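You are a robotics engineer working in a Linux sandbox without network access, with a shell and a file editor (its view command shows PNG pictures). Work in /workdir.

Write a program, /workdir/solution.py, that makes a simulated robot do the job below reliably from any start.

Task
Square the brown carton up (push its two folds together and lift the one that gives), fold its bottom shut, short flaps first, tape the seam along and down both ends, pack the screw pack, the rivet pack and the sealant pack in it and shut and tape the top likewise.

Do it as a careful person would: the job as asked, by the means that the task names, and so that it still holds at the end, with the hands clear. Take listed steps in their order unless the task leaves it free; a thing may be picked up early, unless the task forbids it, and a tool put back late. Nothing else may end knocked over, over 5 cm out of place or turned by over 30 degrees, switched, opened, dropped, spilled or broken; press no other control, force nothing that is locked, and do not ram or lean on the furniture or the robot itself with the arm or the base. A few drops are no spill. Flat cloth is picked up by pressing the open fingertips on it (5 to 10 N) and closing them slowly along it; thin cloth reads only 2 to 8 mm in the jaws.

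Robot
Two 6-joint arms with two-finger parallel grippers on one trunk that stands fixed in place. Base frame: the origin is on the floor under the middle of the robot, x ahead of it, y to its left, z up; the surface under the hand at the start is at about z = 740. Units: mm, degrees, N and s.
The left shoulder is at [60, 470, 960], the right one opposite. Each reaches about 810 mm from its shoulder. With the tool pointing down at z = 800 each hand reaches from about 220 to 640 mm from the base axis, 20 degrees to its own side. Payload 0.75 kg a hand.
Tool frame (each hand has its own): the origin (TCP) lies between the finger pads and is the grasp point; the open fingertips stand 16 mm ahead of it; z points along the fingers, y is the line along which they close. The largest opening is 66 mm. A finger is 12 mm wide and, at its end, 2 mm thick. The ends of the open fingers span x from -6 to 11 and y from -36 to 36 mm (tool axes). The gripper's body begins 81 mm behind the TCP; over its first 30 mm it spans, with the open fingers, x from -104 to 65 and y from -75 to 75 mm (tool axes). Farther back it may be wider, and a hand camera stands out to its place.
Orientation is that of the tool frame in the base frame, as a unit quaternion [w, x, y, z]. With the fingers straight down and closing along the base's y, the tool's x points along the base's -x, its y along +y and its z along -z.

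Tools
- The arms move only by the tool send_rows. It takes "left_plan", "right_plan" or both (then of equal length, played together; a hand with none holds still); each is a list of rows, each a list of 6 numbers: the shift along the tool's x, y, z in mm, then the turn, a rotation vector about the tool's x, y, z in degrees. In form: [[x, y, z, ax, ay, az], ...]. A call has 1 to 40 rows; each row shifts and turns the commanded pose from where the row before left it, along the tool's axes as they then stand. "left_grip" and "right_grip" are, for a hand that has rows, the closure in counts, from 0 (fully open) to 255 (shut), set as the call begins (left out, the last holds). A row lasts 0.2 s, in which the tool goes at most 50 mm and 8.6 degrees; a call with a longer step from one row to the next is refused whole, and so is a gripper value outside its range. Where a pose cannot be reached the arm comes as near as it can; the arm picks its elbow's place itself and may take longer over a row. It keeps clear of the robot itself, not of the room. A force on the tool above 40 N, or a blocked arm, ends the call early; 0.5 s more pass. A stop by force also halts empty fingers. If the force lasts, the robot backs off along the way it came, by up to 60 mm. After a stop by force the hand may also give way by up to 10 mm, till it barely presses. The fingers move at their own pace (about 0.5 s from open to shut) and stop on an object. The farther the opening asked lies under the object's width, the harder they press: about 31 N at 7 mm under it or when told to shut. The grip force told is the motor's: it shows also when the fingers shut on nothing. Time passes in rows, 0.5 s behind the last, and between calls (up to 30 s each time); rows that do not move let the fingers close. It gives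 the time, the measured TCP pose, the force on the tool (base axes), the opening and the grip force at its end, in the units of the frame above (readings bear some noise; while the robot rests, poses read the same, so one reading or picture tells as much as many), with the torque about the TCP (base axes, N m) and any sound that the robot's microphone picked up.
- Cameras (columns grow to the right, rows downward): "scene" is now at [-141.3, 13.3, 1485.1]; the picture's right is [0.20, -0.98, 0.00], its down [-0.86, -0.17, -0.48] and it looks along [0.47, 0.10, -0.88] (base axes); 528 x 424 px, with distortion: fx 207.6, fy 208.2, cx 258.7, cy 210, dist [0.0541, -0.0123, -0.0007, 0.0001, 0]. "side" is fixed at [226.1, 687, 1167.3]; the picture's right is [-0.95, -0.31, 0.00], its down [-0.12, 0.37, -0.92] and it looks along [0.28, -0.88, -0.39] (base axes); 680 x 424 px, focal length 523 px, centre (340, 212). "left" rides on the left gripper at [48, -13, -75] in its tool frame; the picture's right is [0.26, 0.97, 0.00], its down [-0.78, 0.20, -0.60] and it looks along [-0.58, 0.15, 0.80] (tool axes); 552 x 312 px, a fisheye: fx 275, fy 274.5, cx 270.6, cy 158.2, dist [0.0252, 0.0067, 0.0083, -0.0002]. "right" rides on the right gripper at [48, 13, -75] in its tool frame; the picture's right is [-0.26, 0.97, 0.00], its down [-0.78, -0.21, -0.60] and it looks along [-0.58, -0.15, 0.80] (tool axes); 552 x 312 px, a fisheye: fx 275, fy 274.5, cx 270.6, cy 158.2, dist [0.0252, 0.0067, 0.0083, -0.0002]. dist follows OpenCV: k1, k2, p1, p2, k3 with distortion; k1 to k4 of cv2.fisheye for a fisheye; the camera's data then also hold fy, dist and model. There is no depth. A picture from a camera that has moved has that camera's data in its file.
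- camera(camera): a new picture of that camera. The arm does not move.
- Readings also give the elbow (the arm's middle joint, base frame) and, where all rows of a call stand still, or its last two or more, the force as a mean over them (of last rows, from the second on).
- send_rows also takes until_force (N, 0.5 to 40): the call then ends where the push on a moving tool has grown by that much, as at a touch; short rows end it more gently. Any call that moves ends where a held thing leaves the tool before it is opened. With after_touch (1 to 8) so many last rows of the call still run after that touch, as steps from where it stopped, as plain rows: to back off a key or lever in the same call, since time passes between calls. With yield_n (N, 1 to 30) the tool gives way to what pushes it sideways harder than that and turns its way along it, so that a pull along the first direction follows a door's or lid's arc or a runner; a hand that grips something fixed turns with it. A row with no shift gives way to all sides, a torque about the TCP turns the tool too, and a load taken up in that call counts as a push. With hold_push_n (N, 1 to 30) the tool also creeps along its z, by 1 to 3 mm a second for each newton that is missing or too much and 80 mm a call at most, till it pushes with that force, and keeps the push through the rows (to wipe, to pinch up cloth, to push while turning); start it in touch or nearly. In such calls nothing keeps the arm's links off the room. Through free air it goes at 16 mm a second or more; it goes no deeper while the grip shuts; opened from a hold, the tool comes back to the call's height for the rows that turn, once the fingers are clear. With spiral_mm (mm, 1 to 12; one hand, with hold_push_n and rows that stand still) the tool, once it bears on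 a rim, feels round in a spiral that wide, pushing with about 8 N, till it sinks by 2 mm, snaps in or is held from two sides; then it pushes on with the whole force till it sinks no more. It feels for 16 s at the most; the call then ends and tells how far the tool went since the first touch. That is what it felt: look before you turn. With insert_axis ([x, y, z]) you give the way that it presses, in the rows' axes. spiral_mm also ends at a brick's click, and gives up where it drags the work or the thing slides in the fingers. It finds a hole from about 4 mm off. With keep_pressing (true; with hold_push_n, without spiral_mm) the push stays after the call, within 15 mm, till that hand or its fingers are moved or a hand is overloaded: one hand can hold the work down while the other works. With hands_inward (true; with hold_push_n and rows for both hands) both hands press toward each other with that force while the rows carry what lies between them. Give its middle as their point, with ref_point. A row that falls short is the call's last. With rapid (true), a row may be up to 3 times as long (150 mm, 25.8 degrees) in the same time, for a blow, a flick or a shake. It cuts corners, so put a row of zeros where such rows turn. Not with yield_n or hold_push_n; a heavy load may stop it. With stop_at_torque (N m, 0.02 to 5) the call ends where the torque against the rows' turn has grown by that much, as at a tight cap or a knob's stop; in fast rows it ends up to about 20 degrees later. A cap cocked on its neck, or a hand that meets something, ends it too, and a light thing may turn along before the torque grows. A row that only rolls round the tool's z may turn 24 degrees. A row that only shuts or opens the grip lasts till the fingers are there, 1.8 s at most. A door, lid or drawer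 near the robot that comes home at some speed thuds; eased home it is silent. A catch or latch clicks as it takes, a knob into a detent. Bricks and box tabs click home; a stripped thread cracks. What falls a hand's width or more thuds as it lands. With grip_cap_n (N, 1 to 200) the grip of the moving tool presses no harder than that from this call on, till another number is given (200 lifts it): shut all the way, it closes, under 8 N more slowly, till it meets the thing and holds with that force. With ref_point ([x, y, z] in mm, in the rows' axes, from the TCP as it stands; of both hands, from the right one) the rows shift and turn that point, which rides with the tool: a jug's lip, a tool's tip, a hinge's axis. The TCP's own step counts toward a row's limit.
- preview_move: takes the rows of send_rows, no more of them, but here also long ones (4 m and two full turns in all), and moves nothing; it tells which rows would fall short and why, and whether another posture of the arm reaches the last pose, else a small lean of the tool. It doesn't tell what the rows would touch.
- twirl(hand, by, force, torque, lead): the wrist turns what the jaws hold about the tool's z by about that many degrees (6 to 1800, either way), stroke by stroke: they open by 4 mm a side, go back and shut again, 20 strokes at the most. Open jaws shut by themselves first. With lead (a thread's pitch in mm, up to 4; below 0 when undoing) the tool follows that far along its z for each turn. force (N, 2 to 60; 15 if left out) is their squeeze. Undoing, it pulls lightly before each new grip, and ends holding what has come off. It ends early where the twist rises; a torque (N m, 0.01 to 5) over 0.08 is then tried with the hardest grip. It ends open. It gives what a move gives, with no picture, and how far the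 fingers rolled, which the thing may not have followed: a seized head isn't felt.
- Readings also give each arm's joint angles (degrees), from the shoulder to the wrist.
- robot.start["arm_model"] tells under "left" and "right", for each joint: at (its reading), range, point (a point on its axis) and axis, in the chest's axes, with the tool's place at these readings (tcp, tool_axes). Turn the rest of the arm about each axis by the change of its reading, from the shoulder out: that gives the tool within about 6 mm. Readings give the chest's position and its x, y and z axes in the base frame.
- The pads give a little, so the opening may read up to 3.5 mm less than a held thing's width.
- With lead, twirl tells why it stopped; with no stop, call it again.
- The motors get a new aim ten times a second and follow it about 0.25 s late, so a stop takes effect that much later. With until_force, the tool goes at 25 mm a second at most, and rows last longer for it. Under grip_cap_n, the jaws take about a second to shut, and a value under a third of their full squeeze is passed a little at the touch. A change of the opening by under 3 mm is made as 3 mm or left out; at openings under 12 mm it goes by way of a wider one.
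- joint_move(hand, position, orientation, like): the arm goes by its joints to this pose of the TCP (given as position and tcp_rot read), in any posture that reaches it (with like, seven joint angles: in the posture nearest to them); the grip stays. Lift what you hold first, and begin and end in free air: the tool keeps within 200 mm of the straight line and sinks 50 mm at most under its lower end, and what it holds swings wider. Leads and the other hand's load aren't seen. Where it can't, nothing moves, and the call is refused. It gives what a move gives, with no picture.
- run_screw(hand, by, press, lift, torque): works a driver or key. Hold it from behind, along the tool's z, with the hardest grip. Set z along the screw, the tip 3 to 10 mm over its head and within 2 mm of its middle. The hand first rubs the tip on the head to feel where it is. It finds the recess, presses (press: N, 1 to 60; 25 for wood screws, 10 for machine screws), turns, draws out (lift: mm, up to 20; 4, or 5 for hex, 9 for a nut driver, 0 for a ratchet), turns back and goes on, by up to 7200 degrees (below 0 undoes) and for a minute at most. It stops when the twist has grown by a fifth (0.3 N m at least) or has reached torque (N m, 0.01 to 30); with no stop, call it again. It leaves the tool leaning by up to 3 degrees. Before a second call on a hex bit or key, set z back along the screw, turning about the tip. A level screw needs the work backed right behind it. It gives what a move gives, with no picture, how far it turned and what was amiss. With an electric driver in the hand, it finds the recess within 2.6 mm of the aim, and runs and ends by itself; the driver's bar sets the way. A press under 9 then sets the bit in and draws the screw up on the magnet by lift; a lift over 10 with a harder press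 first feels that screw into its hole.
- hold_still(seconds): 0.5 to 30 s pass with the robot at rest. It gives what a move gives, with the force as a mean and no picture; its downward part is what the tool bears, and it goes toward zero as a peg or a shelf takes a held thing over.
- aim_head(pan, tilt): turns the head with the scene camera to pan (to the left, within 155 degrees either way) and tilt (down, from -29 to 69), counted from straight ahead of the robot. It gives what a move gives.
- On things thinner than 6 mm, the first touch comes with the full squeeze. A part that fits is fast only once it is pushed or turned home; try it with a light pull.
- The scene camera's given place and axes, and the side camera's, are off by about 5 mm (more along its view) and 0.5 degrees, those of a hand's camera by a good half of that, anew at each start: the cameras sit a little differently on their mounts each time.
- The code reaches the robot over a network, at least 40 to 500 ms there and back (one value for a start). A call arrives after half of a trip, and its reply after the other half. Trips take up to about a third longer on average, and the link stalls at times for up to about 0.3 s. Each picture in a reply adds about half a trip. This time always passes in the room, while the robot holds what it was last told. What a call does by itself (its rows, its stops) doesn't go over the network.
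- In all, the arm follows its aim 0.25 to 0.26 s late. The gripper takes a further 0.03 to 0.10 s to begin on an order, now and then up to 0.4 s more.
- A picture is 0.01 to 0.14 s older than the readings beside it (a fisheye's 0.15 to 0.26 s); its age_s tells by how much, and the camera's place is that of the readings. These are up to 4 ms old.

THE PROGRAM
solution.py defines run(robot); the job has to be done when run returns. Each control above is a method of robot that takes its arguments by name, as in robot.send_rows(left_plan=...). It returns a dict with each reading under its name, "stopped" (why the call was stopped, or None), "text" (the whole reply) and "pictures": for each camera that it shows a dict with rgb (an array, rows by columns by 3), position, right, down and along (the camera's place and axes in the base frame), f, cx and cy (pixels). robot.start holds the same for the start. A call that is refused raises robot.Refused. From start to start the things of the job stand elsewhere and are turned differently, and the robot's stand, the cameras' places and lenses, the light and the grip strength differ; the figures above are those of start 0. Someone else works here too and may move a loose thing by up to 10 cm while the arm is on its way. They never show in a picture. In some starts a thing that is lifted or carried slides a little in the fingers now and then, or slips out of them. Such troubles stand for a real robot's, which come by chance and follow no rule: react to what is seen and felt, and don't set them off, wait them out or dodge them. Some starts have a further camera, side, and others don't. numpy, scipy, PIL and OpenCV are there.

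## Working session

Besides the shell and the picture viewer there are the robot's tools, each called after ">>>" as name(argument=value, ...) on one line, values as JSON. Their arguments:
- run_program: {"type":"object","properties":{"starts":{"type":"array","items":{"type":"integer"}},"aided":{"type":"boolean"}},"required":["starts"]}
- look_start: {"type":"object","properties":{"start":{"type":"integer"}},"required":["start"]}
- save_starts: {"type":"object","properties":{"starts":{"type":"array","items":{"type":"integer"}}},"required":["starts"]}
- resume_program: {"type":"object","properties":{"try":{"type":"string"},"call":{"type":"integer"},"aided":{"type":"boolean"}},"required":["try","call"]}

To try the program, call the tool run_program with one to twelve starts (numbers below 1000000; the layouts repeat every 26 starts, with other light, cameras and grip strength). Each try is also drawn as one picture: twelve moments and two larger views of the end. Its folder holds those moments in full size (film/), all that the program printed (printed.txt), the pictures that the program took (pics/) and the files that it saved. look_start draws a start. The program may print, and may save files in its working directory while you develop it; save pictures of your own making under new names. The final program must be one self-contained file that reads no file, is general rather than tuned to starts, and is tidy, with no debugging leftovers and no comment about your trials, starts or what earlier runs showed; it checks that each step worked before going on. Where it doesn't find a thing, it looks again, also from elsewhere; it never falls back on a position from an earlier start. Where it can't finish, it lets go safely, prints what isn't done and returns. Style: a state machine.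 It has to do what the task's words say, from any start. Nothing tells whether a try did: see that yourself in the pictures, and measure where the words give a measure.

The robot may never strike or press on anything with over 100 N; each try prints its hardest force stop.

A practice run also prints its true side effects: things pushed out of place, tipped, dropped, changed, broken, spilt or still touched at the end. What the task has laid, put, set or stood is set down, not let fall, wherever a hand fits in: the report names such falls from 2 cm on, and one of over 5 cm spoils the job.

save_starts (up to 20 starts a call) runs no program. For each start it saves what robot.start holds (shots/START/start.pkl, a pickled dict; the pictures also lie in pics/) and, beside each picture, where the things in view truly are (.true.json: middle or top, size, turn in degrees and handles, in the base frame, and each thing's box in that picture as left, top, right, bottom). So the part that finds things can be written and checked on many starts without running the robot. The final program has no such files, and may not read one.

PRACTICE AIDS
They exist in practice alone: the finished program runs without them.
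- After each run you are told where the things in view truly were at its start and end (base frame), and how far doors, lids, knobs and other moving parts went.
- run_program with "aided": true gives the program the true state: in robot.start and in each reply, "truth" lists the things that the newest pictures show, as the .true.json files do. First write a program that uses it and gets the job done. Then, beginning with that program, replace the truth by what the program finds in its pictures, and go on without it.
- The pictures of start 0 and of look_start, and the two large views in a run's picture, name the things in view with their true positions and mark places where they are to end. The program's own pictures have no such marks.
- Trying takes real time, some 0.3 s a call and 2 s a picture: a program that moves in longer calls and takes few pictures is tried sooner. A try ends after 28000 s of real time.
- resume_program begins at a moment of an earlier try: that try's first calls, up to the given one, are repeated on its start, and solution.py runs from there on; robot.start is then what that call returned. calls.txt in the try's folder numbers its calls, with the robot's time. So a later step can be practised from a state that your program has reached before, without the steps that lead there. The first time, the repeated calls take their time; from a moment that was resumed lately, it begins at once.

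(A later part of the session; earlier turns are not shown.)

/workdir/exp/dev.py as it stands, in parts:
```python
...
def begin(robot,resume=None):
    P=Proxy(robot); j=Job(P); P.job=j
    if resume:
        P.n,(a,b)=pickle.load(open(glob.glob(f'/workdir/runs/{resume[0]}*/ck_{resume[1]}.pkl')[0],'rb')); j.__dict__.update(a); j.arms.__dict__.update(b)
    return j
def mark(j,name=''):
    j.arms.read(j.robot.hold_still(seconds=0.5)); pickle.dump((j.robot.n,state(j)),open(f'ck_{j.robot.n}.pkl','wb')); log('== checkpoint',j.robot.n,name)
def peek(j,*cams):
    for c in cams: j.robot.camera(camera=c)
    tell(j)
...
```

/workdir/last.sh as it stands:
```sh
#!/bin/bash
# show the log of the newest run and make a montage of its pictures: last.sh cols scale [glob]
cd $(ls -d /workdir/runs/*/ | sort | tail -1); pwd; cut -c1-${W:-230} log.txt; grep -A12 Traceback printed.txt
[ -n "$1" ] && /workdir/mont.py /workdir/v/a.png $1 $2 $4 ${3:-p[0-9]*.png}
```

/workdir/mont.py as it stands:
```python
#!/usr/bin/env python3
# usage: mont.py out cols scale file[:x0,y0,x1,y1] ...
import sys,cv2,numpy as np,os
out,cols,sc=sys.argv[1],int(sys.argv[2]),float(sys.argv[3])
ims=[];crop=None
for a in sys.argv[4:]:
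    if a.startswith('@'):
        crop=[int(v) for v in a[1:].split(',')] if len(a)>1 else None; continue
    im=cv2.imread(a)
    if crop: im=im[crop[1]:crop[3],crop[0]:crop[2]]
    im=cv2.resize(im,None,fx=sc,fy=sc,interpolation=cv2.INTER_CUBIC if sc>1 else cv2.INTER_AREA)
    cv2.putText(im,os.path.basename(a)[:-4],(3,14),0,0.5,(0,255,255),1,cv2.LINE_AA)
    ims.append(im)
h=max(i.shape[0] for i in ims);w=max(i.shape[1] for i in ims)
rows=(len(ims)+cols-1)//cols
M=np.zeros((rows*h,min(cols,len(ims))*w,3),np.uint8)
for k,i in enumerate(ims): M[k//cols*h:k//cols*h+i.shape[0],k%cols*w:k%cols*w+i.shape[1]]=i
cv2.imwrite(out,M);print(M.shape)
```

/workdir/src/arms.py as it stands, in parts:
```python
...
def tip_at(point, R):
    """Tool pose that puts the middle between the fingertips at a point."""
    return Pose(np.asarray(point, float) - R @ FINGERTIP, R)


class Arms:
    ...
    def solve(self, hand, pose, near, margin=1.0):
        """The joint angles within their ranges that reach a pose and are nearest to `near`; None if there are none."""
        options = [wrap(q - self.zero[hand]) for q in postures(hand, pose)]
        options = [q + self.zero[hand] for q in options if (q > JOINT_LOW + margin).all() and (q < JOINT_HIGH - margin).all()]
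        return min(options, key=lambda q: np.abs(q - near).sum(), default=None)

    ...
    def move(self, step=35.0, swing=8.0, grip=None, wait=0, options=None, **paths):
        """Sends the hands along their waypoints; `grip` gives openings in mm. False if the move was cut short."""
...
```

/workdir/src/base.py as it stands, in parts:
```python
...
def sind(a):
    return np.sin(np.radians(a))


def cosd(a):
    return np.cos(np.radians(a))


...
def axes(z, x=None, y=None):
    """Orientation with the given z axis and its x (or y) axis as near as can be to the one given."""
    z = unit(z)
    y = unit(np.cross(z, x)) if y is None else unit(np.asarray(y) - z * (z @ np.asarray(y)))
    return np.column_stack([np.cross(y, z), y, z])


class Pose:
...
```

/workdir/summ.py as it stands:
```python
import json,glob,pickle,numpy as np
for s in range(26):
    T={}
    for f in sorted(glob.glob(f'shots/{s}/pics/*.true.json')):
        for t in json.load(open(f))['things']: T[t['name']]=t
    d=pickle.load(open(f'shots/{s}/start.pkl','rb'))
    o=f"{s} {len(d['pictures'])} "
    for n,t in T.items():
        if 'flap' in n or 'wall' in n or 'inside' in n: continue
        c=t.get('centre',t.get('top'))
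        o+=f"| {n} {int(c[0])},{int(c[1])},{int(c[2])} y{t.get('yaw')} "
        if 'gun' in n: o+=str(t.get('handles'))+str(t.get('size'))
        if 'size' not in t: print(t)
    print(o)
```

```bash
cd /workdir && cat runs/011_start75/log.txt | cut -c1-250; python3 summ.py | cut -c1-200; ls start0/pics
```

```text
#34 t71 L[422 9 878] e[0 3 2] a1 F[-6 7 0] w44.8 R[425 -453 881] e[1 3 5] a1 F[0 0 2] w44.8
#35 t72 L[424 -5 770] e[1 4 2] a0 F[-6 8 1] w44.8 R[426 -453 773] e[1 3 5] a1 F[1 -1 2] w44.8
#36 t74 L[425 -6 757] e[2 3 6] a0 F[-7 8 5] w45.2 R[425 -453 758] e[1 4 6] a1 F[-5 -1 12] w45.2
#37 t76 L[427 -21 757] e[5 4 4] a0 F[-6 8 3] w44.8 R[426 -452 758] e[2 -21 5] a1 F[-3 -12 12] w46.4
   truth@38: Kbf=0 Ktf=0 Kw=178 [carton 426 -149 742 y-89 t0] fbf=0 ftf=0 lbf=0 ltf=0 lw=2 [gun 446 -568 769 y16 t0] rbf=-0 rw=2
#39 t78 L[433 -21 757] e[10 12 4] a1 F[-10 19 8] w45.2 R[429 -446 758] e[4 -29 5] a2 F[-4 -20 16] w46.4
   truth@40: Kbf=0 Ktf=0 Kw=178 [carton 429 -149 742 y-90 t0] fbf=0 ftf=0 lbf=0 ltf=0 lw=2 [gun 446 -568 769 y16 t0] rbf=-0 rw=2
#41 t80 L[440 -19 757] e[17 22 4] a2 F[-13 27 13] w46.4 R[431 -445 758] e[6 -42 5] a4 F[-8 -26 14] w45.6
   truth@42: Kbf=0 Ktf=0 Kw=178 [carton 435 -147 742 y-90 t0] fbf=0 ftf=0 lbf=0 ltf=0 lw=2 [gun 446 -568 769 y16 t0] rbf=-0 rw=2
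#43 t81 R[430 -445 759] e[6 -42 -3] a4 F[-2 -24 -1] w44.8
   truth@44: Kbf=0 Ktf=0 Kw=178 [carton 436 -147 742 y-90 t0] fbf=0 ftf=0 lbf=0 ltf=0 lw=2 [gun 446 -568 769 y16 t0] rbf=-0 rw=2
#45 t83 R[429 -444 765] e[5 -41 -6] a4 F[2 -22 -3] w44.8
   truth@46: Kbf=0 Ktf=0 Kw=176 [carton 436 -146 742 y-91 t0] ftf=0 lbf=0 ltf=0 lw=4 [gun 446 -568 769 y16 t0] rbf=-0 rtf=-0 rw=4
#47 t85 R[430 -442 782] e[6 -39 -4] a4 F[2 -22 -2] w44.8
   truth@48: Kbf=0 Ktf=0 Kw=170 [carton 437 -146 742 y-91 t0] ftf=0 lbf=0 ltf=0 lw=10 [gun 446 -568 769 y16 t0] rbf=-0 rtf=-0 rw=10
   truth@50: Kbf=0 Ktf=0 Kw=170 [carton 437 -146 742 y-91 t0] ftf=0 lbf=0 ltf=0 lw=10 [gun 446 -568 769 y16 t0] rbf=-0 rtf=-0 rw=10
0 4 | brown carton 480,-120,742 y-119.0 | screw pack 335,146,760 y-3.0 | rivet pack 428,231,758 y-87.0 | sealant pack 552,128,757 y-63.0 | red tape gun 475,-533,769 y-4.0 [[380.0, -544.0, 769.0]][307.
1 4 | brown carton 392,-99,742 y-58.0 | screw pack 377,96,760 y-120.0 | rivet pack 428,209,758 y-78.0 | sealant pack 591,114,757 y-32.0 
2 4 | brown carton 519,-160,742 y-111.0 | screw pack 329,69,760 y140.0 | rivet pack 476,123,758 y-118.0 | sealant pack 469,36,757 y-80.0 
3 4 | brown carton 489,-132,742 y-120.0 | screw pack 387,134,760 y-93.0 | rivet pack 421,228,758 y-92.0 | sealant pack 520,119,757 y143.0 
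4 4 | screw pack 347,114,760 y108.0 | rivet pack 449,223,758 y-109.0 | sealant pack 495,122,757 y-85.0 
{'name': 'orange crew t-shirt', 'centre': [733.0, -553.0, 784.0], 'corners': [[648.0, -452.0, 742.0], [670.0, -628.0, 801.0], [823.0, -624.0, 743.0], [798.0, -405.0, 747.0]], 'top_z': 884.0, 'own_corn
5 4 | brown carton 507,-209,742 y-95.0 | screw pack 311,74,760 y59.0 | rivet pack 382,188,758 y-88.0 | sealant pack 483,64,757 y-86.0 | red tape gun 459,-568,769 y3.0 [[367.0, -590.0, 769.0]][307.0, 1
6 4 | brown carton 565,-321,742 y-89.0 | screw pack 325,-59,760 y-176.0 | rivet pack 403,58,758 y-75.0 | sealant pack 571,-24,757 y172.0 | red tape gun 470,-688,769 y-5.0 [[376.0, -697.0, 769.0]][307.
{'name': 'orange crew t-shirt', 'centre': [783.0, -603.0, 784.0], 'corners': [[698.0, -502.0, 742.0], [720.0, -678.0, 801.0], [873.0, -674.0, 743.0], [848.0, -455.0, 747.0]], 'top_z': 884.0, 'own_corn
7 4 | brown carton 438,-224,742 y-87.0 | screw pack 332,-5,760 y-50.0 | rivet pack 457,118,758 y-74.0 | sealant pack 535,8,757 y-88.0 | red tape gun 505,-610,769 y-8.0 [[410.0, -615.0, 769.0]][307.0, 
8 4 | brown carton 357,-176,742 y-82.0 | screw pack 309,74,760 y51.0 | rivet pack 396,177,758 y-101.0 | sealant pack 517,76,757 y70.0 | carton leaflet 752,0,873 y-93.0 
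9 4 | brown carton 413,-271,742 y-85.0 | screw pack 304,-30,760 y162.0 | rivet pack 426,76,758 y-80.0 | sealant pack 516,-46,757 y-14.0 | red tape gun 409,-651,769 y-1.0 [[316.0, -667.0, 769.0]][307.0
10 4 | screw pack 309,0,760 y-179.0 | rivet pack 390,85,758 y-95.0 | sealant pack 537,41,757 y-8.0 
11 4 | brown carton 416,-131,742 y-64.0 | screw pack 409,117,760 y150.0 | rivet pack 459,238,758 y-93.0 | sealant pack 581,156,757 y-44.0 
12 4 | brown carton 381,-161,742 y-107.0 | screw pack 345,113,760 y-9.0 | rivet pack 338,214,758 y-89.0 | sealant pack 489,155,757 y-37.0 
13 4 | screw pack 306,-41,760 y-10.0 | rivet pack 342,84,758 y-78.0 | sealant pack 436,-50,757 y-83.0 | red tape gun 434,-649,769 y-3.0 [[340.0, -661.0, 769.0]][307.0, 125.0, 58.0]| carton leaflet 713
14 4 | brown carton 397,-245,742 y-20.0 | screw pack 359,-44,760 y-115.0 | rivet pack 349,72,758 y-84.0 | sealant pack 522,-12,757 y46.0 | red tape gun 426,-662,769 y4.0 [[333.0, -685.0, 769.0]][307.0
15 4 | brown carton 453,-125,742 y-67.0 | screw pack 315,122,760 y-13.0 | rivet pack 477,241,758 y-86.0 | sealant pack 491,161,757 y-95.0 
16 4 | screw pack 320,26,760 y-114.0 | rivet pack 347,119,758 y-107.0 | sealant pack 514,20,757 y-34.0 | red tape gun 390,-624,769 y7.0 [[299.0, -652.0, 769.0]][307.0, 125.0, 58.0]
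17 4 | brown carton 495,-259,742 y-110.0 | screw pack 351,-55,760 y163.0 | rivet pack 416,86,758 y-93.0 | sealant pack 526,-26,757 y164.0 | red tape gun 465,-690,769 y4.0 [[373.0, -714.0, 769.0]][307.
18 4 | brown carton 449,-107,742 y-71.0 | screw pack 339,102,760 y69.0 | rivet pack 458,218,758 y-76.0 | sealant pack 596,115,757 y-71.0 
19 4 | brown carton 513,-264,742 y-76.0 | screw pack 304,-59,760 y-160.0 | rivet pack 415,69,758 y-105.0 | sealant pack 519,-39,757 y173.0 | red tape gun 378,-654,769 y-9.0 [[283.0, -656.0, 769.0]][30
20 4 | screw pack 308,17,760 y162.0 | rivet pack 362,123,758 y-94.0 | sealant pack 499,42,757 y33.0 | carton leaflet 704,-226,873 y-87.0 | red tape gun 394,-617,769 y12.0 [[306.0, -653.0, 769.0]][307.
21 4 | screw pack 380,103,760 y-5.0 | rivet pack 458,229,758 y-88.0 | sealant pack 559,137,757 y1.0 | red tape gun 497,-516,769 y6.0 [[406.0, -544.0, 769.0]][307.0, 125.0, 58.0]
22 4 | brown carton 337,-125,742 y-68.0 | screw pack 326,149,760 y-61.0 | rivet pack 425,275,758 y-95.0 | sealant pack 475,167,757 y-85.0 | red tape gun 411,-460,769 y-9.0 [[316.0, -463.0, 769.0]][307
23 4 | brown carton 426,-145,742 y-90.0 | screw pack 327,110,760 y-103.0 | rivet pack 467,156,758 y-95.0 | sealant pack 556,111,757 y-10.0 | red tape gun 446,-568,769 y16.0 [[361.0, -611.0, 769.0]][30
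24 4 | brown carton 488,-233,742 y-91.0 | screw pack 326,44,760 y-74.0 | rivet pack 446,109,758 y-69.0 | sealant pack 503,-4,757 y-122.0 
25 4 | brown carton 395,-190,742 y-84.0 | screw pack 370,16,760 y-106.0 | rivet pack 446,127,758 y-90.0 | sealant pack 515,12,757 y-58.0 | red tape gun 484,-628,769 y-1.0 [[390.0, -645.0, 769.0]][307.
000_left.json
000_left.png
000_right.json
000_right.png
000_scene.json
000_scene.png
000_side.json
000_side.png
```

View /workdir/start0/pics/000_side.png

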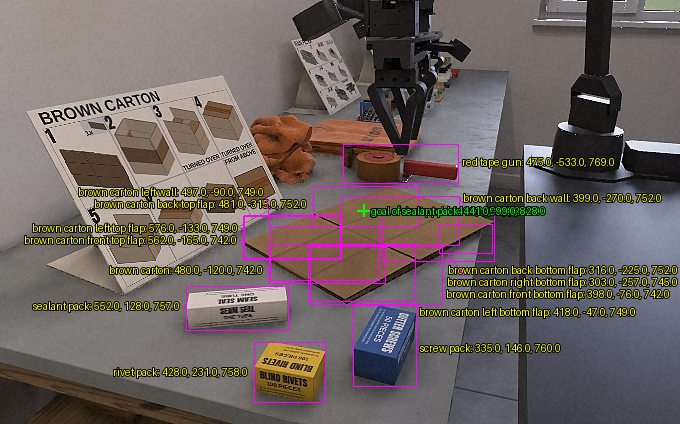

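```bash
cd /workdir && cat > solution.py <<'E'
import sys; sys.path.insert(0,'/workdir/exp')
from dev import *
def run(robot):
    j=begin(robot,('010',33)); a=j.arms
    C=j.flat
    def tip(x,z,tilt,y=0):
        d=vec(sind(tilt),0,-cosd(tilt))
        return C@tip_at((x,y,z),axes(d,x=-Z-np.sign(tilt)*X))
    J=lambda h,p:a.solve(h,p,PARK)
    a.move(left=J('left',tip(-150,120,15)),right=J('right',tip(310,120,-15)),grip=dict(left=45,right=45))
    a.move(left=tip(-135,12,15),right=tip(310,12,-15))
    a.move(left=tip(-135,-5,15),right=tip(310,-5,-15),step=5)
    a.move(left=tip(-101,-3,19),right=tip(255,-3,-20),step=4)
    a.move(right=tip(255,30,-20),step=3); peek(j,'side')
    for th,push in ((20,25),(30,12),(45,0),(60,0)):
        a.move(left=tip(-122+push*.6,-3,19+th/3),right=tip(120+170*cosd(th)-push,170*sind(th)-5,-20-th/4),step=5); peek(j,'side')
    mark(j)
    peek(j,'scene','left','right')
E

```

```text
(no output)
```

>>> resume_program(try="010_start75", call=33, aided=true)

```text
start 75: the program ran to its end; ended at 92 s after 18 calls; force stops 0; side effects: parcel left is still touched; parcel right is still touched; picture: runs/012_start75/film.png
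truly, at the start (base frame, mm): brown carton middle [426.0, -145.0, 742.0], turned -90.0 degrees; screw pack middle [327.0, 110.0, 760.0], turned -103.0 degrees; brown carton inside top [382.0, -145.0, 828.0], turned -90.0 degrees; rivet pack middle [467.0, 156.0, 758.0], turned -95.0 degrees; sealant pack middle [556.0, 111.0, 757.0], turned -10.0 degrees; brown carton left wall middle [426.0, -110.0, 749.0], turned to 2.0 degrees (shut 90.0, open 0.0); brown carton left bottom flap middle [336.0, -110.0, 749.0], turned to 0.0 degrees (shut 90.0, open 0.0); brown carton front bottom flap middle [333.0, -145.0, 742.0], turned to 0.0 degrees (shut 90.0, open 0.0); brown carton back wall middle [427.0, -315.0, 752.0], turned to 178.0 degrees (shut 90.0, open 0.0); brown carton back bottom flap middle [334.0, -315.0, 752.0], turned to 0.0 degrees (shut 90.0, open 0.0); brown carton left top flap middle [516.0, -109.0, 749.0], turned to 0.0 degrees (shut 90.0, open 0.0); brown carton front top flap middle [520.0, -144.0, 742.0], turned to 0.0 degrees (shut 90.0, open 0.0); brown carton right bottom flap middle [338.0, -350.0, 745.0], turned to -0.0 degrees (shut 90.0, open 0.0); brown carton right wall middle [428.0, -350.0, 745.0], turned to 2.0 degrees (shut 90.0, open 0.0); brown carton back top flap middle [521.0, -314.0, 752.0], turned to 0.0 degrees (shut 90.0, open 0.0); brown carton right top flap middle [517.0, -349.0, 745.0], turned to -0.0 degrees (shut 90.0, open 0.0)
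truly, at the end (base frame, mm): brown carton middle [432.0, -145.0, 744.0], turned -92.0 degrees; screw pack middle [327.0, 110.0, 760.0], turned -103.0 degrees; rivet pack middle [467.0, 156.0, 758.0], turned -95.0 degrees; sealant pack middle [556.0, 111.0, 757.0], turned -10.0 degrees; brown carton left wall middle [435.0, -67.0, 823.0], turned to 60.7 degrees (shut 90.0, open 0.0); brown carton right wall middle [427.0, -310.0, 816.0], turned to 60.7 degrees (shut 90.0, open 0.0); brown carton left top flap middle [525.0, -69.0, 823.0], turned to 0.0 degrees (shut 90.0, open 0.0); brown carton left bottom flap middle [345.0, -64.0, 823.0], turned to 0.0 degrees (shut 90.0, open 0.0); brown carton right top flap middle [517.0, -312.0, 816.0], turned to -0.0 degrees (shut 90.0, open 0.0); brown carton right bottom flap middle [337.0, -307.0, 816.0], turned to -0.0 degrees (shut 90.0, open 0.0); brown carton back wall middle [430.0, -231.0, 894.0], turned to 119.3 degrees (shut 90.0, open 0.0); brown carton front top flap middle [526.0, -148.0, 744.0], turned to 0.1 degrees (shut 90.0, open 0.0); brown carton back top flap middle [523.0, -234.0, 894.0], turned to 0.0 degrees (shut 90.0, open 0.0); brown carton back bottom flap middle [336.0, -228.0, 894.0], turned to 0.0 degrees (shut 90.0, open 0.0); brown carton front bottom flap middle [339.0, -142.0, 744.0], turned to 0.0 degrees (shut 90.0, open 0.0); red tape gun middle [446.0, -568.0, 769.0], turned 16.0 degrees
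truly, parts that move: brown carton left wall turns from 90 (shut) to 0 (open) degrees: 2 at the start, 2 to 60.7 on the way, 60.7 at the end; brown carton left bottom flap turns from 90 (shut) to 0 (open) degrees: 0 at the start, 0 to 0 on the way, 0 at the end; brown carton front bottom flap turns from 90 (shut) to 0 (open) degrees: 0 at the start, 0 to 0 on the way, 0 at the end; brown carton back wall turns from 90 (shut) to 0 (open) degrees: 178 at the start, 119.3 to 178 on the way, 119.3 at the end; brown carton back bottom flap turns from 90 (shut) to 0 (open) degrees: 0 at the start, 0 to 0 on the way, 0 at the end; brown carton left top flap turns from 90 (shut) to 0 (open) degrees: 0 at the start, 0 to 0 on the way, 0 at the end; brown carton front top flap turns from 90 (shut) to 0 (open) degrees: 0 at the start, 0 to 0.1 on the way, 0.1 at the end; brown carton right bottom flap turns from 90 (shut) to 0 (open) degrees: -0 at the start, -0 to -0 on the way, -0 at the end
```

```bash
cd /workdir && ./last.sh 3 0.7
```

```text
/workdir/runs/012_start75
#34 t71 L[422 9 878] e[0 3 2] a1 F[-6 7 0] w44.8 R[425 -453 881] e[1 3 5] a1 F[0 0 2] w44.8
#35 t72 L[424 -5 770] e[1 4 2] a0 F[-6 8 1] w44.8 R[426 -453 773] e[1 3 5] a1 F[1 -1 2] w44.8
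#36 t74 L[425 -6 757] e[2 3 6] a0 F[-7 8 5] w45.2 R[425 -453 758] e[1 4 6] a1 F[-5 -1 12] w45.2
#37 t78 L[439 -21 757] e[15 21 4] a2 F[-14 27 13] w46.4 R[431 -446 758] e[7 -43 5] a3 F[-5 -27 14] w46.0
#38 t81 R[430 -443 782] e[5 -41 -4] a4 F[2 -20 -2] w44.8
   truth@39: Kbf=0 Ktf=0 Kw=170 [carton 435 -148 742 y-91 t0] ftf=0 lbf=0 ltf=0 lw=10 [gun 446 -568 769 y16 t0] rbf=-0 rtf=-0 rw=10
#40 t82 L[442 -17 758] e[19 17 5] a1 F[2 10 13] w46.0 R[427 -437 806] e[3 -33 -3] a3 F[0 -19 2] w44.8
   truth@41: Kbf=0 Ktf=0 Kw=161 [carton 436 -147 742 y-91 t0] fbf=0 ftf=0 lbf=0 ltf=0 lw=19 [gun 446 -568 769 y16 t0] rbf=-0 rw=19
#42 t85 L[441 -15 758] e[18 10 6] a2 F[6 3 6] w44.8 R[425 -426 832] e[1 -21 -4] a2 F[-1 -11 1] w44.8
   truth@43: Kbf=0 Ktf=0 Kw=151 [carton 435 -147 743 y-92 t1] fbf=0 ftf=0 lbf=0 ltf=0 lw=29 [gun 446 -568 769 y16 t0] rbf=-0 rw=29
#44 t87 L[439 -13 758] e[16 5 6] a2 F[8 -3 4] w44.1 R[423 -401 866] e[-1 -10 -5] a2 F[1 -5 -1] w45.2
   truth@45: Kbf=0 Ktf=0 Kw=136 [carton 433 -146 743 y-92 t1] fbf=0 ftf=0 lbf=0 ltf=0 lw=44 rbf=-0 rtf=-0 rw=44
#46 t90 L[439 -11 758] e[16 5 7] a2 F[8 -1 3] w44.5 R[423 -364 892] e[-1 -7 -5] a1 F[0 -4 -1] w45.2
   truth@47: Kbf=0 Ktf=0 Kw=120 [carton 432 -145 744 y-92 t1] fbf=0 ftf=0 lbf=0 ltf=0 lw=60 rbf=-0 rtf=-0 rw=60
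== checkpoint 48 
   truth@51: Kbf=0 Ktf=0 Kw=119 [carton 432 -145 744 y-92 t1] fbf=0 ftf=0 lbf=0 ltf=0 lw=61 [gun 446 -568 769 y16 t0] rbf=-0 rtf=-0 rw=61
(891, 1428, 3)
```

View /workdir/v/a.png

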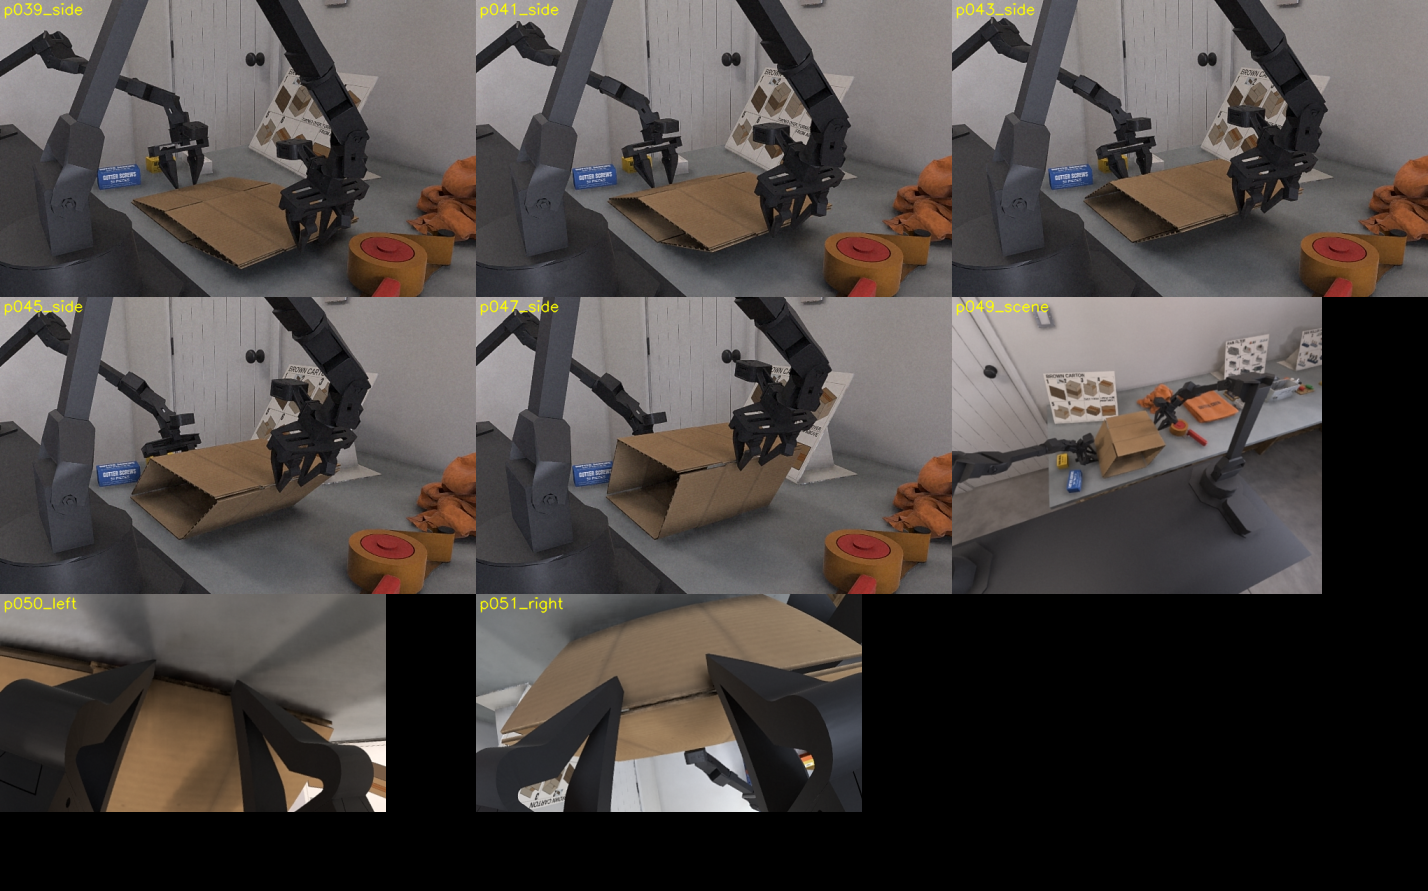

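```bash
cd /workdir && cat > solution.py <<'E'
import sys; sys.path.insert(0,'/workdir/exp')
from dev import *
def run(robot):
    j=begin(robot,('012',48)); a=j.arms
    C=j.flat
    def tip(x,z,tilt,y=0):
        d=vec(sind(tilt),0,-cosd(tilt))
        return C@tip_at((x,y,z),axes(d,x=-Z-np.sign(tilt)*X))
    R=lambda th,push=0,r=170: tip(120+r*cosd(th)-push,r*sind(th)-5,-20-th/4)
    a.move(right=[R(t) for t in (50,40,30,20)],step=8); peek(j,'side')
    j.robot.hold_still(seconds=5); peek(j,'side')
    a.move(right=[R(t) for t in (30,40,50,60,70,80,86)],left=tip(-122,-3,45),step=8); peek(j,'side')
    a.move(right=[R(t) for t in (80,70,60,50,40)],step=8); peek(j,'side')
    a.move(right=[R(t) for t in (50,60,70,80,86)],step=8)
    j.robot.hold_still(seconds=10); peek(j,'side')
    a.move(right=[R(t) for t in (80,70,60,50,40)],step=8); peek(j,'side')
    a.move(left=[tip(-150,30,45),tip(-260,130,45)])
    a.move(right=[R(t) for t in (50,60,70,80,90,100)],step=8); peek(j,'side')
    mark(j)
E

```

```text
(no output)
```

>>> resume_program(try="012_start75", call=48, aided=true)

```text
start 75: the program ran to its end; ended at 141 s after 17 calls; force stops 0; side effects: none; picture: runs/013_start75/film.png
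truly, at the start (base frame, mm): brown carton middle [426.0, -145.0, 742.0], turned -90.0 degrees; screw pack middle [327.0, 110.0, 760.0], turned -103.0 degrees; brown carton inside top [382.0, -145.0, 828.0], turned -90.0 degrees; rivet pack middle [467.0, 156.0, 758.0], turned -95.0 degrees; sealant pack middle [556.0, 111.0, 757.0], turned -10.0 degrees; brown carton left wall middle [426.0, -110.0, 749.0], turned to 2.0 degrees (shut 90.0, open 0.0); brown carton left bottom flap middle [336.0, -110.0, 749.0], turned to 0.0 degrees (shut 90.0, open 0.0); brown carton front bottom flap middle [333.0, -145.0, 742.0], turned to 0.0 degrees (shut 90.0, open 0.0); brown carton back wall middle [427.0, -315.0, 752.0], turned to 178.0 degrees (shut 90.0, open 0.0); brown carton back bottom flap middle [334.0, -315.0, 752.0], turned to 0.0 degrees (shut 90.0, open 0.0); brown carton left top flap middle [516.0, -109.0, 749.0], turned to 0.0 degrees (shut 90.0, open 0.0); brown carton front top flap middle [520.0, -144.0, 742.0], turned to 0.0 degrees (shut 90.0, open 0.0); brown carton right bottom flap middle [338.0, -350.0, 745.0], turned to -0.0 degrees (shut 90.0, open 0.0); brown carton right wall middle [428.0, -350.0, 745.0], turned to 2.0 degrees (shut 90.0, open 0.0); brown carton back top flap middle [521.0, -314.0, 752.0], turned to 0.0 degrees (shut 90.0, open 0.0); brown carton right top flap middle [517.0, -349.0, 745.0], turned to -0.0 degrees (shut 90.0, open 0.0)
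truly, at the end (base frame, mm): brown carton middle [435.0, -132.0, 742.0], turned -90.0 degrees; screw pack middle [327.0, 110.0, 760.0], turned -103.0 degrees; brown carton inside top [391.0, -132.0, 828.0], turned -90.0 degrees; rivet pack middle [467.0, 156.0, 758.0], turned -95.0 degrees; sealant pack middle [556.0, 111.0, 757.0], turned -10.0 degrees; brown carton back wall middle [435.0, -296.0, 790.0], turned to 165.0 degrees (shut 90.0, open 0.0); brown carton back bottom flap middle [342.0, -296.0, 790.0], turned to 0.0 degrees (shut 90.0, open 0.0); brown carton back top flap middle [529.0, -296.0, 790.0], turned to 0.0 degrees (shut 90.0, open 0.0); brown carton right wall middle [435.0, -335.0, 764.0], turned to 15.0 degrees (shut 90.0, open 0.0); brown carton right bottom flap middle [346.0, -335.0, 764.0], turned to 0.0 degrees (shut 90.0, open 0.0); brown carton right top flap middle [525.0, -335.0, 764.0], turned to -0.0 degrees (shut 90.0, open 0.0); brown carton left wall middle [435.0, -94.0, 768.0], turned to 15.0 degrees (shut 90.0, open 0.0); brown carton front bottom flap middle [341.0, -132.0, 742.0], turned to 0.0 degrees (shut 90.0, open 0.0); brown carton left bottom flap middle [345.0, -94.0, 768.0], turned to 0.0 degrees (shut 90.0, open 0.0); brown carton front top flap middle [529.0, -132.0, 742.0], turned to 0.5 degrees (shut 90.0, open 0.0); brown carton left top flap middle [525.0, -94.0, 768.0], turned to 0.0 degrees (shut 90.0, open 0.0)
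truly, parts that move: brown carton left wall turns from 90 (shut) to 0 (open) degrees: 2 at the start, 2 to 60.5 on the way, 15 at the end; brown carton left bottom flap turns from 90 (shut) to 0 (open) degrees: 0 at the start, 0 to 0 on the way, 0 at the end; brown carton front bottom flap turns from 90 (shut) to 0 (open) degrees: 0 at the start, 0 to 0 on the way, 0 at the end; brown carton back wall turns from 90 (shut) to 0 (open) degrees: 178 at the start, 119.5 to 178 on the way, 165 at the end; brown carton back bottom flap turns from 90 (shut) to 0 (open) degrees: 0 at the start, 0 to 0 on the way, 0 at the end; brown carton left top flap turns from 90 (shut) to 0 (open) degrees: 0 at the start, 0 to 0 on the way, 0 at the end; brown carton front top flap turns from 90 (shut) to 0 (open) degrees: 0 at the start, 0 to 0.6 on the way, 0.5 at the end; brown carton right bottom flap turns from 90 (shut) to 0 (open) degrees: -0 at the start, -0 to -0 on the way, 0 at the end
```

```bash
cd /workdir && ./last.sh 4 0.5
```

```text
/workdir/runs/013_start75
#49 t95 R[427 -429 814] e[3 0 5] a1 F[0 -1 2] w44.8
   truth@50: Kbf=0 Ktf=0 Kw=156 [carton 434 -144 744 y-91 t1] fbf=0 ftf=0 lbf=0 ltf=0 lw=24 [gun 446 -568 769 y16 t0] rbf=-0 rw=24
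   truth@52: Kbf=0 Ktf=0 Kw=156 [carton 434 -144 744 y-91 t1] fbf=0 ftf=0 lbf=0 ltf=0 lw=24 [gun 446 -568 769 y16 t0] rbf=-0 rw=24
#53 t107 L[437 -9 758] e[15 5 8] a2 F[3 2 4] w44.5 R[421 -291 914] e[-2 -6 -4] a1 F[0 -1 -1] w44.8
   truth@54: Kbf=0 Ktf=0 Kw=134 [carton 435 -136 792 y-90 t22] fbf=0 ftf=0 lbf=0 ltf=0 lw=46 rbf=-0 rtf=-0 rw=46
#55 t112 R[424 -398 863] e[0 3 3] a1 F[0 0 1] w44.8
   truth@56: Kbf=0 Ktf=0 Kw=141 [carton 436 -145 750 y-90 t4] fbf=0 ftf=1 lbf=0 ltf=0 lw=39 rbf=0 rtf=-0 rw=39
#57 t117 R[422 -289 917] e[-2 -4 -2] a1 F[-3 -3 -1] w44.8
   truth@59: Kbf=0 Ktf=0 Kw=138 [carton 435 -139 794 y-90 t26] fbf=0 ftf=1 lbf=0 ltf=0 lw=42 rbf=0 rtf=-0 rw=42
#60 t132 R[425 -398 863] e[1 3 4] a1 F[1 0 2] w44.8
   truth@61: Kbf=0 Ktf=0 Kw=141 [carton 436 -148 751 y-90 t5] fbf=0 ftf=1 lbf=0 ltf=0 lw=39 rbf=0 rtf=-0 rw=39
#62 t134 L[422 120 879] e[1 -4 -4] a0 F[4 -3 -4] w44.8
#63 t140 R[421 -247 918] e[-3 -2 2] a0 F[-4 -2 1] w44.8
   truth@64: Kbf=0 Ktf=0 Kw=165 [carton 435 -132 742 y-90 t0] fbf=0 ftf=0 lbf=0 ltf=0 lw=15 rbf=0 rtf=-0 rw=15
== checkpoint 65 
(424, 1360, 3)
```

View /workdir/v/a.png

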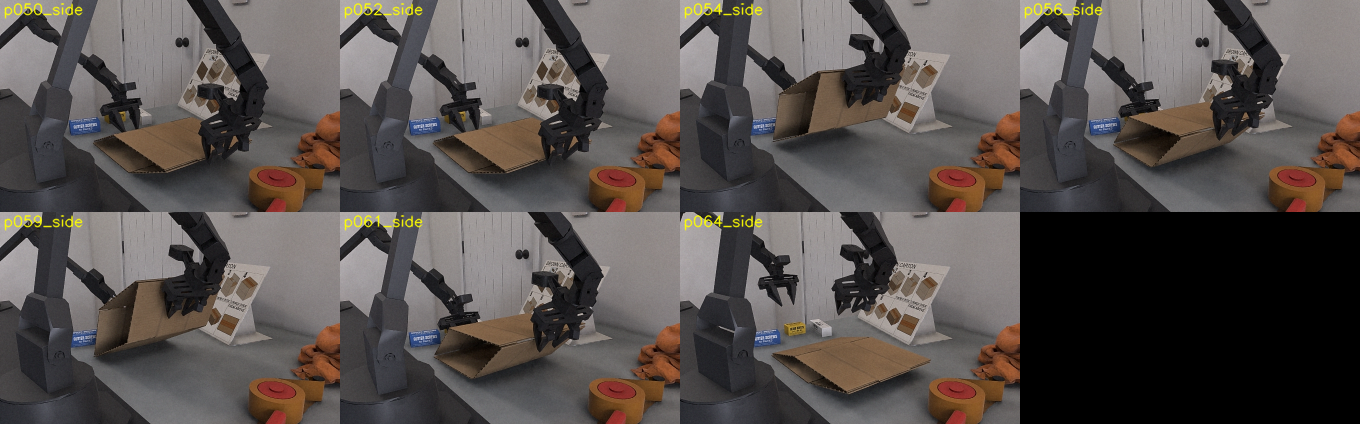

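```bash
cd /workdir && cat > solution.py <<'E'
import sys; sys.path.insert(0,'/workdir/exp')
from dev import *
def run(robot):
    j=begin(robot,('012',48)); a=j.arms
    C=j.flat
    def tip(x,z,tilt,side,y=0):
        d=vec(sind(tilt),0,-cosd(tilt))
        return C@tip_at((x,y,z),axes(d,x=side*X))
    def R(th,tilt,r=172):
        d=vec(sind(tilt),0,-cosd(tilt)); Q=axes(d,x=X)
        return C@Pose(vec(122+r*cosd(th),0,4+r*sind(th))-Q@vec(-7,0,0),Q)
    for th,tilt in ((60,-10),(72,10),(84,20)):
        a.move(right=R(th,tilt),step=6); peek(j,'side')
    a.move(right=R(88,28,166),step=6); peek(j,'side')
    a.move(left=[tip(-150,30,40,-1),tip(-300,150,30,-1)]); peek(j,'side')
    mark(j)
    for th in (100,110,120):
        a.move(right=R(th,30,166),step=6); peek(j,'side')
    a.move(right=[R(th,30,170) for th in (110,100,90,80,70)],step=6); peek(j,'side')
    a.move(right=a.aim('right')+vec(0,-50,50)); peek(j,'side')
    mark(j)
E

```

```text
(no output)
```

>>> resume_program(try="012_start75", call=48, aided=true)

```text
start 75: the program ran to its end; ended at 117 s after 22 calls; force stops 0; side effects: none; picture: runs/014_start75/film.png
truly, at the start (base frame, mm): brown carton middle [426.0, -145.0, 742.0], turned -90.0 degrees; screw pack middle [327.0, 110.0, 760.0], turned -103.0 degrees; brown carton inside top [382.0, -145.0, 828.0], turned -90.0 degrees; rivet pack middle [467.0, 156.0, 758.0], turned -95.0 degrees; sealant pack middle [556.0, 111.0, 757.0], turned -10.0 degrees; brown carton left wall middle [426.0, -110.0, 749.0], turned to 2.0 degrees (shut 90.0, open 0.0); brown carton left bottom flap middle [336.0, -110.0, 749.0], turned to 0.0 degrees (shut 90.0, open 0.0); brown carton front bottom flap middle [333.0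, -145.0, 742.0], turned to 0.0 degrees (shut 90.0, open 0.0); brown carton back wall middle [427.0, -315.0, 752.0], turned to 178.0 degrees (shut 90.0, open 0.0); brown carton back bottom flap middle [334.0, -315.0, 752.0], turned to 0.0 degrees (shut 90.0, open 0.0); brown carton left top flap middle [516.0, -109.0, 749.0], turned to 0.0 degrees (shut 90.0, open 0.0); brown carton front top flap middle [520.0, -144.0, 742.0], turned to 0.0 degrees (shut 90.0, open 0.0); brown carton right bottom flap middle [338.0, -350.0, 745.0], turned to -0.0 degrees (shut 90.0, open 0.0); brown carton right wall middle [428.0, -350.0, 745.0], turned to 2.0 degrees (shut 90.0, open 0.0); brown carton back top flap middle [521.0, -314.0, 752.0], turned to 0.0 degrees (shut 90.0, open 0.0); brown carton right top flap middle [517.0, -349.0, 745.0], turned to -0.0 degrees (shut 90.0, open 0.0)
truly, at the end (base frame, mm): brown carton middle [430.0, -155.0, 742.0], turned -92.0 degrees; screw pack middle [327.0, 110.0, 760.0], turned -103.0 degrees; rivet pack middle [467.0, 156.0, 758.0], turned -95.0 degrees; sealant pack middle [556.0, 111.0, 757.0], turned -10.0 degrees; brown carton back wall middle [428.0, -250.0, 887.0], turned to 124.0 degrees (shut 90.0, open 0.0); brown carton right wall middle [426.0, -324.0, 813.0], turned to 56.0 degrees (shut 90.0, open 0.0); brown carton back top flap middle [522.0, -253.0, 886.0], turned to 0.0 degrees (shut 90.0, open 0.0); brown carton back bottom flap middle [334.0, -248.0, 886.0], turned to 0.1 degrees (shut 90.0, open 0.0); brown carton right top flap middle [516.0, -327.0, 813.0], turned to -0.0 degrees (shut 90.0, open 0.0); brown carton right bottom flap middle [336.0, -322.0, 813.0], turned to -0.0 degrees (shut 90.0, open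 0.0); brown carton left wall middle [432.0, -81.0, 815.0], turned to 56.0 degrees (shut 90.0, open 0.0); red tape gun middle [446.0, -568.0, 769.0], turned 16.0 degrees; brown carton left bottom flap middle [342.0, -79.0, 815.0], turned to 0.0 degrees (shut 90.0, open 0.0); brown carton left top flap middle [522.0, -84.0, 815.0], turned to 0.0 degrees (shut 90.0, open 0.0); brown carton front top flap middle [524.0, -158.0, 743.0], turned to 1.2 degrees (shut 90.0, open 0.0); brown carton front bottom flap middle [337.0, -153.0, 742.0], turned to 0.2 degrees (shut 90.0, open 0.0)
truly, parts that move: brown carton left wall turns from 90 (shut) to 0 (open) degrees: 2 at the start, 2 to 120.1 on the way, 56 at the end; brown carton left bottom flap turns from 90 (shut) to 0 (open) degrees: 0 at the start, 0 to 0 on the way, 0 at the end; brown carton front bottom flap turns from 90 (shut) to 0 (open) degrees: 0 at the start, 0 to 0.2 on the way, 0.2 at the end; brown carton back wall turns from 90 (shut) to 0 (open) degrees: 178 at the start, 59.9 to 178 on the way, 124 at the end; brown carton back bottom flap turns from 90 (shut) to 0 (open) degrees: 0 at the start, 0 to 0.1 on the way, 0.1 at the end; brown carton left top flap turns from 90 (shut) to 0 (open) degrees: 0 at the start, 0 to 0 on the way, 0 at the end; brown carton front top flap turns from 90 (shut) to 0 (open) degrees: 0 at the start, 0 to 1.2 on the way, 1.2 at the end; brown carton right bottom flap turns from 90 (shut) to 0 (open) degrees: -0 at the start, -0 to -0 on the way, -0 at the end
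```

```bash
cd /workdir && ./last.sh 4 0.5
```

```text
/workdir/runs/014_start75
#49 t93 R[423 -367 890] e[-1 -7 -2] a1 F[-3 -3 -1] w44.8
   truth@50: Kbf=0 Ktf=0 Kw=121 [carton 432 -145 744 y-92 t1] fbf=0 ftf=0 lbf=0 ltf=0 lw=59 [gun 446 -568 769 y16 t0] rbf=-0 rtf=-0 rw=59
#51 t95 R[423 -334 910] e[-1 -7 1] a1 F[-4 -4 -1] w44.8
   truth@52: Kbf=0 Ktf=0 Kw=110 [carton 433 -145 745 y-92 t1] fbf=0 ftf=0 lbf=0 ltf=0 lw=70 rbf=-0 rtf=-0 rw=70
#53 t98 R[423 -298 920] e[0 -7 2] a1 F[-4 -5 -1] w44.8
   truth@54: Kbf=0 Ktf=0 Kw=98 [carton 432 -146 745 y-92 t1] fbf=0 ftf=0 lbf=0 ltf=0 lw=83 [gun 446 -568 769 y16 t0] rbf=-0 rtf=-0 rw=82
#55 t99 R[425 -285 921] e[2 -6 8] a1 F[-5 -5 5] w44.8
   truth@56: Kbf=0 Ktf=0 Kw=93 [carton 432 -146 745 y-92 t1] fbf=0 ftf=0 lbf=0 ltf=0 lw=87 [gun 446 -568 769 y16 t0] rbf=-0 rtf=-0 rw=87
#57 t102 L[423 157 902] e[1 -3 -4] a0 F[6 -3 -2] w44.8
   truth@58: Kbf=0 Ktf=0 Kw=94 [carton 432 -145 742 y-91 t0] fbf=-0 ftf=0 lbf=0 ltf=0 lw=86 [gun 446 -568 769 y16 t0] rbf=-0 rtf=-0 rw=86
== checkpoint 59 
#60 t105 R[426 -249 920] e[3 -5 9] a1 F[-3 -5 5] w45.2
   truth@61: Kbf=0 Ktf=0 Kw=82 [carton 432 -145 742 y-91 t0] fbf=-0 ftf=0 lbf=0 ltf=0 lw=98 [gun 446 -568 769 y16 t0] rbf=-0 rtf=-0 rw=98
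#62 t107 R[427 -219 913] e[4 -2 10] a1 F[-3 -3 6] w45.2
   truth@63: Kbf=0 Ktf=0 Kw=72 [carton 432 -145 742 y-91 t0] fbf=0 ftf=0 lbf=0 ltf=0 lw=108 [gun 446 -568 769 y16 t0] rbf=-0 rtf=-0 rw=108
#64 t108 R[425 -191 900] e[2 0 9] a1 F[-4 -3 4] w45.2
   truth@65: Kbf=0 Ktf=0 Kw=60 [carton 429 -149 742 y-92 t0] fbf=0 ftf=0 lbf=0 ltf=0 lw=120 [gun 446 -568 769 y16 t0] rbf=-0 rtf=-0 rw=120
#66 t114 R[426 -332 914] e[2 -1 7] a1 F[2 -1 9] w44.8
   truth@67: Kbf=0 Ktf=0 Kw=107 [carton 430 -155 742 y-92 t1] fbf=0 ftf=1 lbf=0 ltf=0 lw=73 rbf=-0 rtf=-0 rw=73
#68 t116 R[424 -377 953] e[1 4 -4] a1 F[5 4 -1] w44.8
   truth@69: Kbf=0 Ktf=0 Kw=124 [carton 430 -155 742 y-92 t0] fbf=0 ftf=1 lbf=0 ltf=0 lw=56 [gun 446 -568 769 y16 t0] rbf=-0 rtf=-0 rw=56
== checkpoint 70 
(636, 1360, 3)
```

View /workdir/v/a.png

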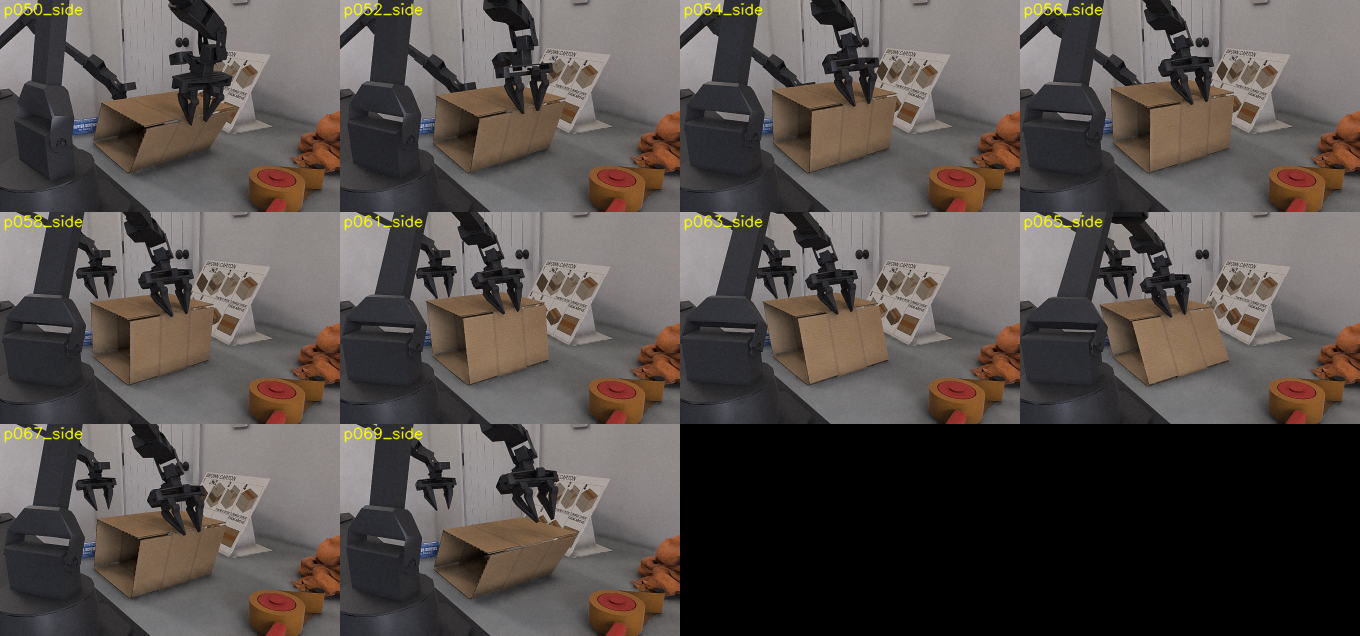

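```bash
cd /workdir && cat > solution.py <<'E'
import sys; sys.path.insert(0,'/workdir/exp')
from dev import *
def run(robot):
    j=begin(robot,('014',59)); a=j.arms; j.robot.quiet=True
    C=j.flat
    def R(th,tilt,r=172,dx=0):
        d=vec(sind(tilt),0,-cosd(tilt)); Q=axes(d,x=X)
        return C@Pose(vec(122+dx+r*cosd(th),0,4+r*sind(th))-Q@vec(-7,0,0),Q)
    a.move(right=[R(th,30,166) for th in (100,110,120)],step=8)
    j.robot.hold_still(seconds=20); peek(j,'side')
    a.move(right=[R(th,30,176,4) for th in (110,100,90,80,70,60,50)],step=8); peek(j,'side')
    j.robot.hold_still(seconds=20); peek(j,'side')
    a.move(right=[R(th,30,168,4) for th in (60,70,80,90,100,110,120)],step=8); peek(j,'side')
    for th in (130,140,150):
        dx=170*(cosd(120)-cosd(th))+4
        a.move(right=R(th,35,168,dx),step=6); peek(j,'side')
    mark(j)
    a.move(right=[R(th,30,176,dx) for th in range(140,50,-10)],step=8); peek(j,'side')
    a.move(right=a.aim('right')+vec(0,-50,50)); peek(j,'side')
    mark(j)
E

```

```text
(no output)
```

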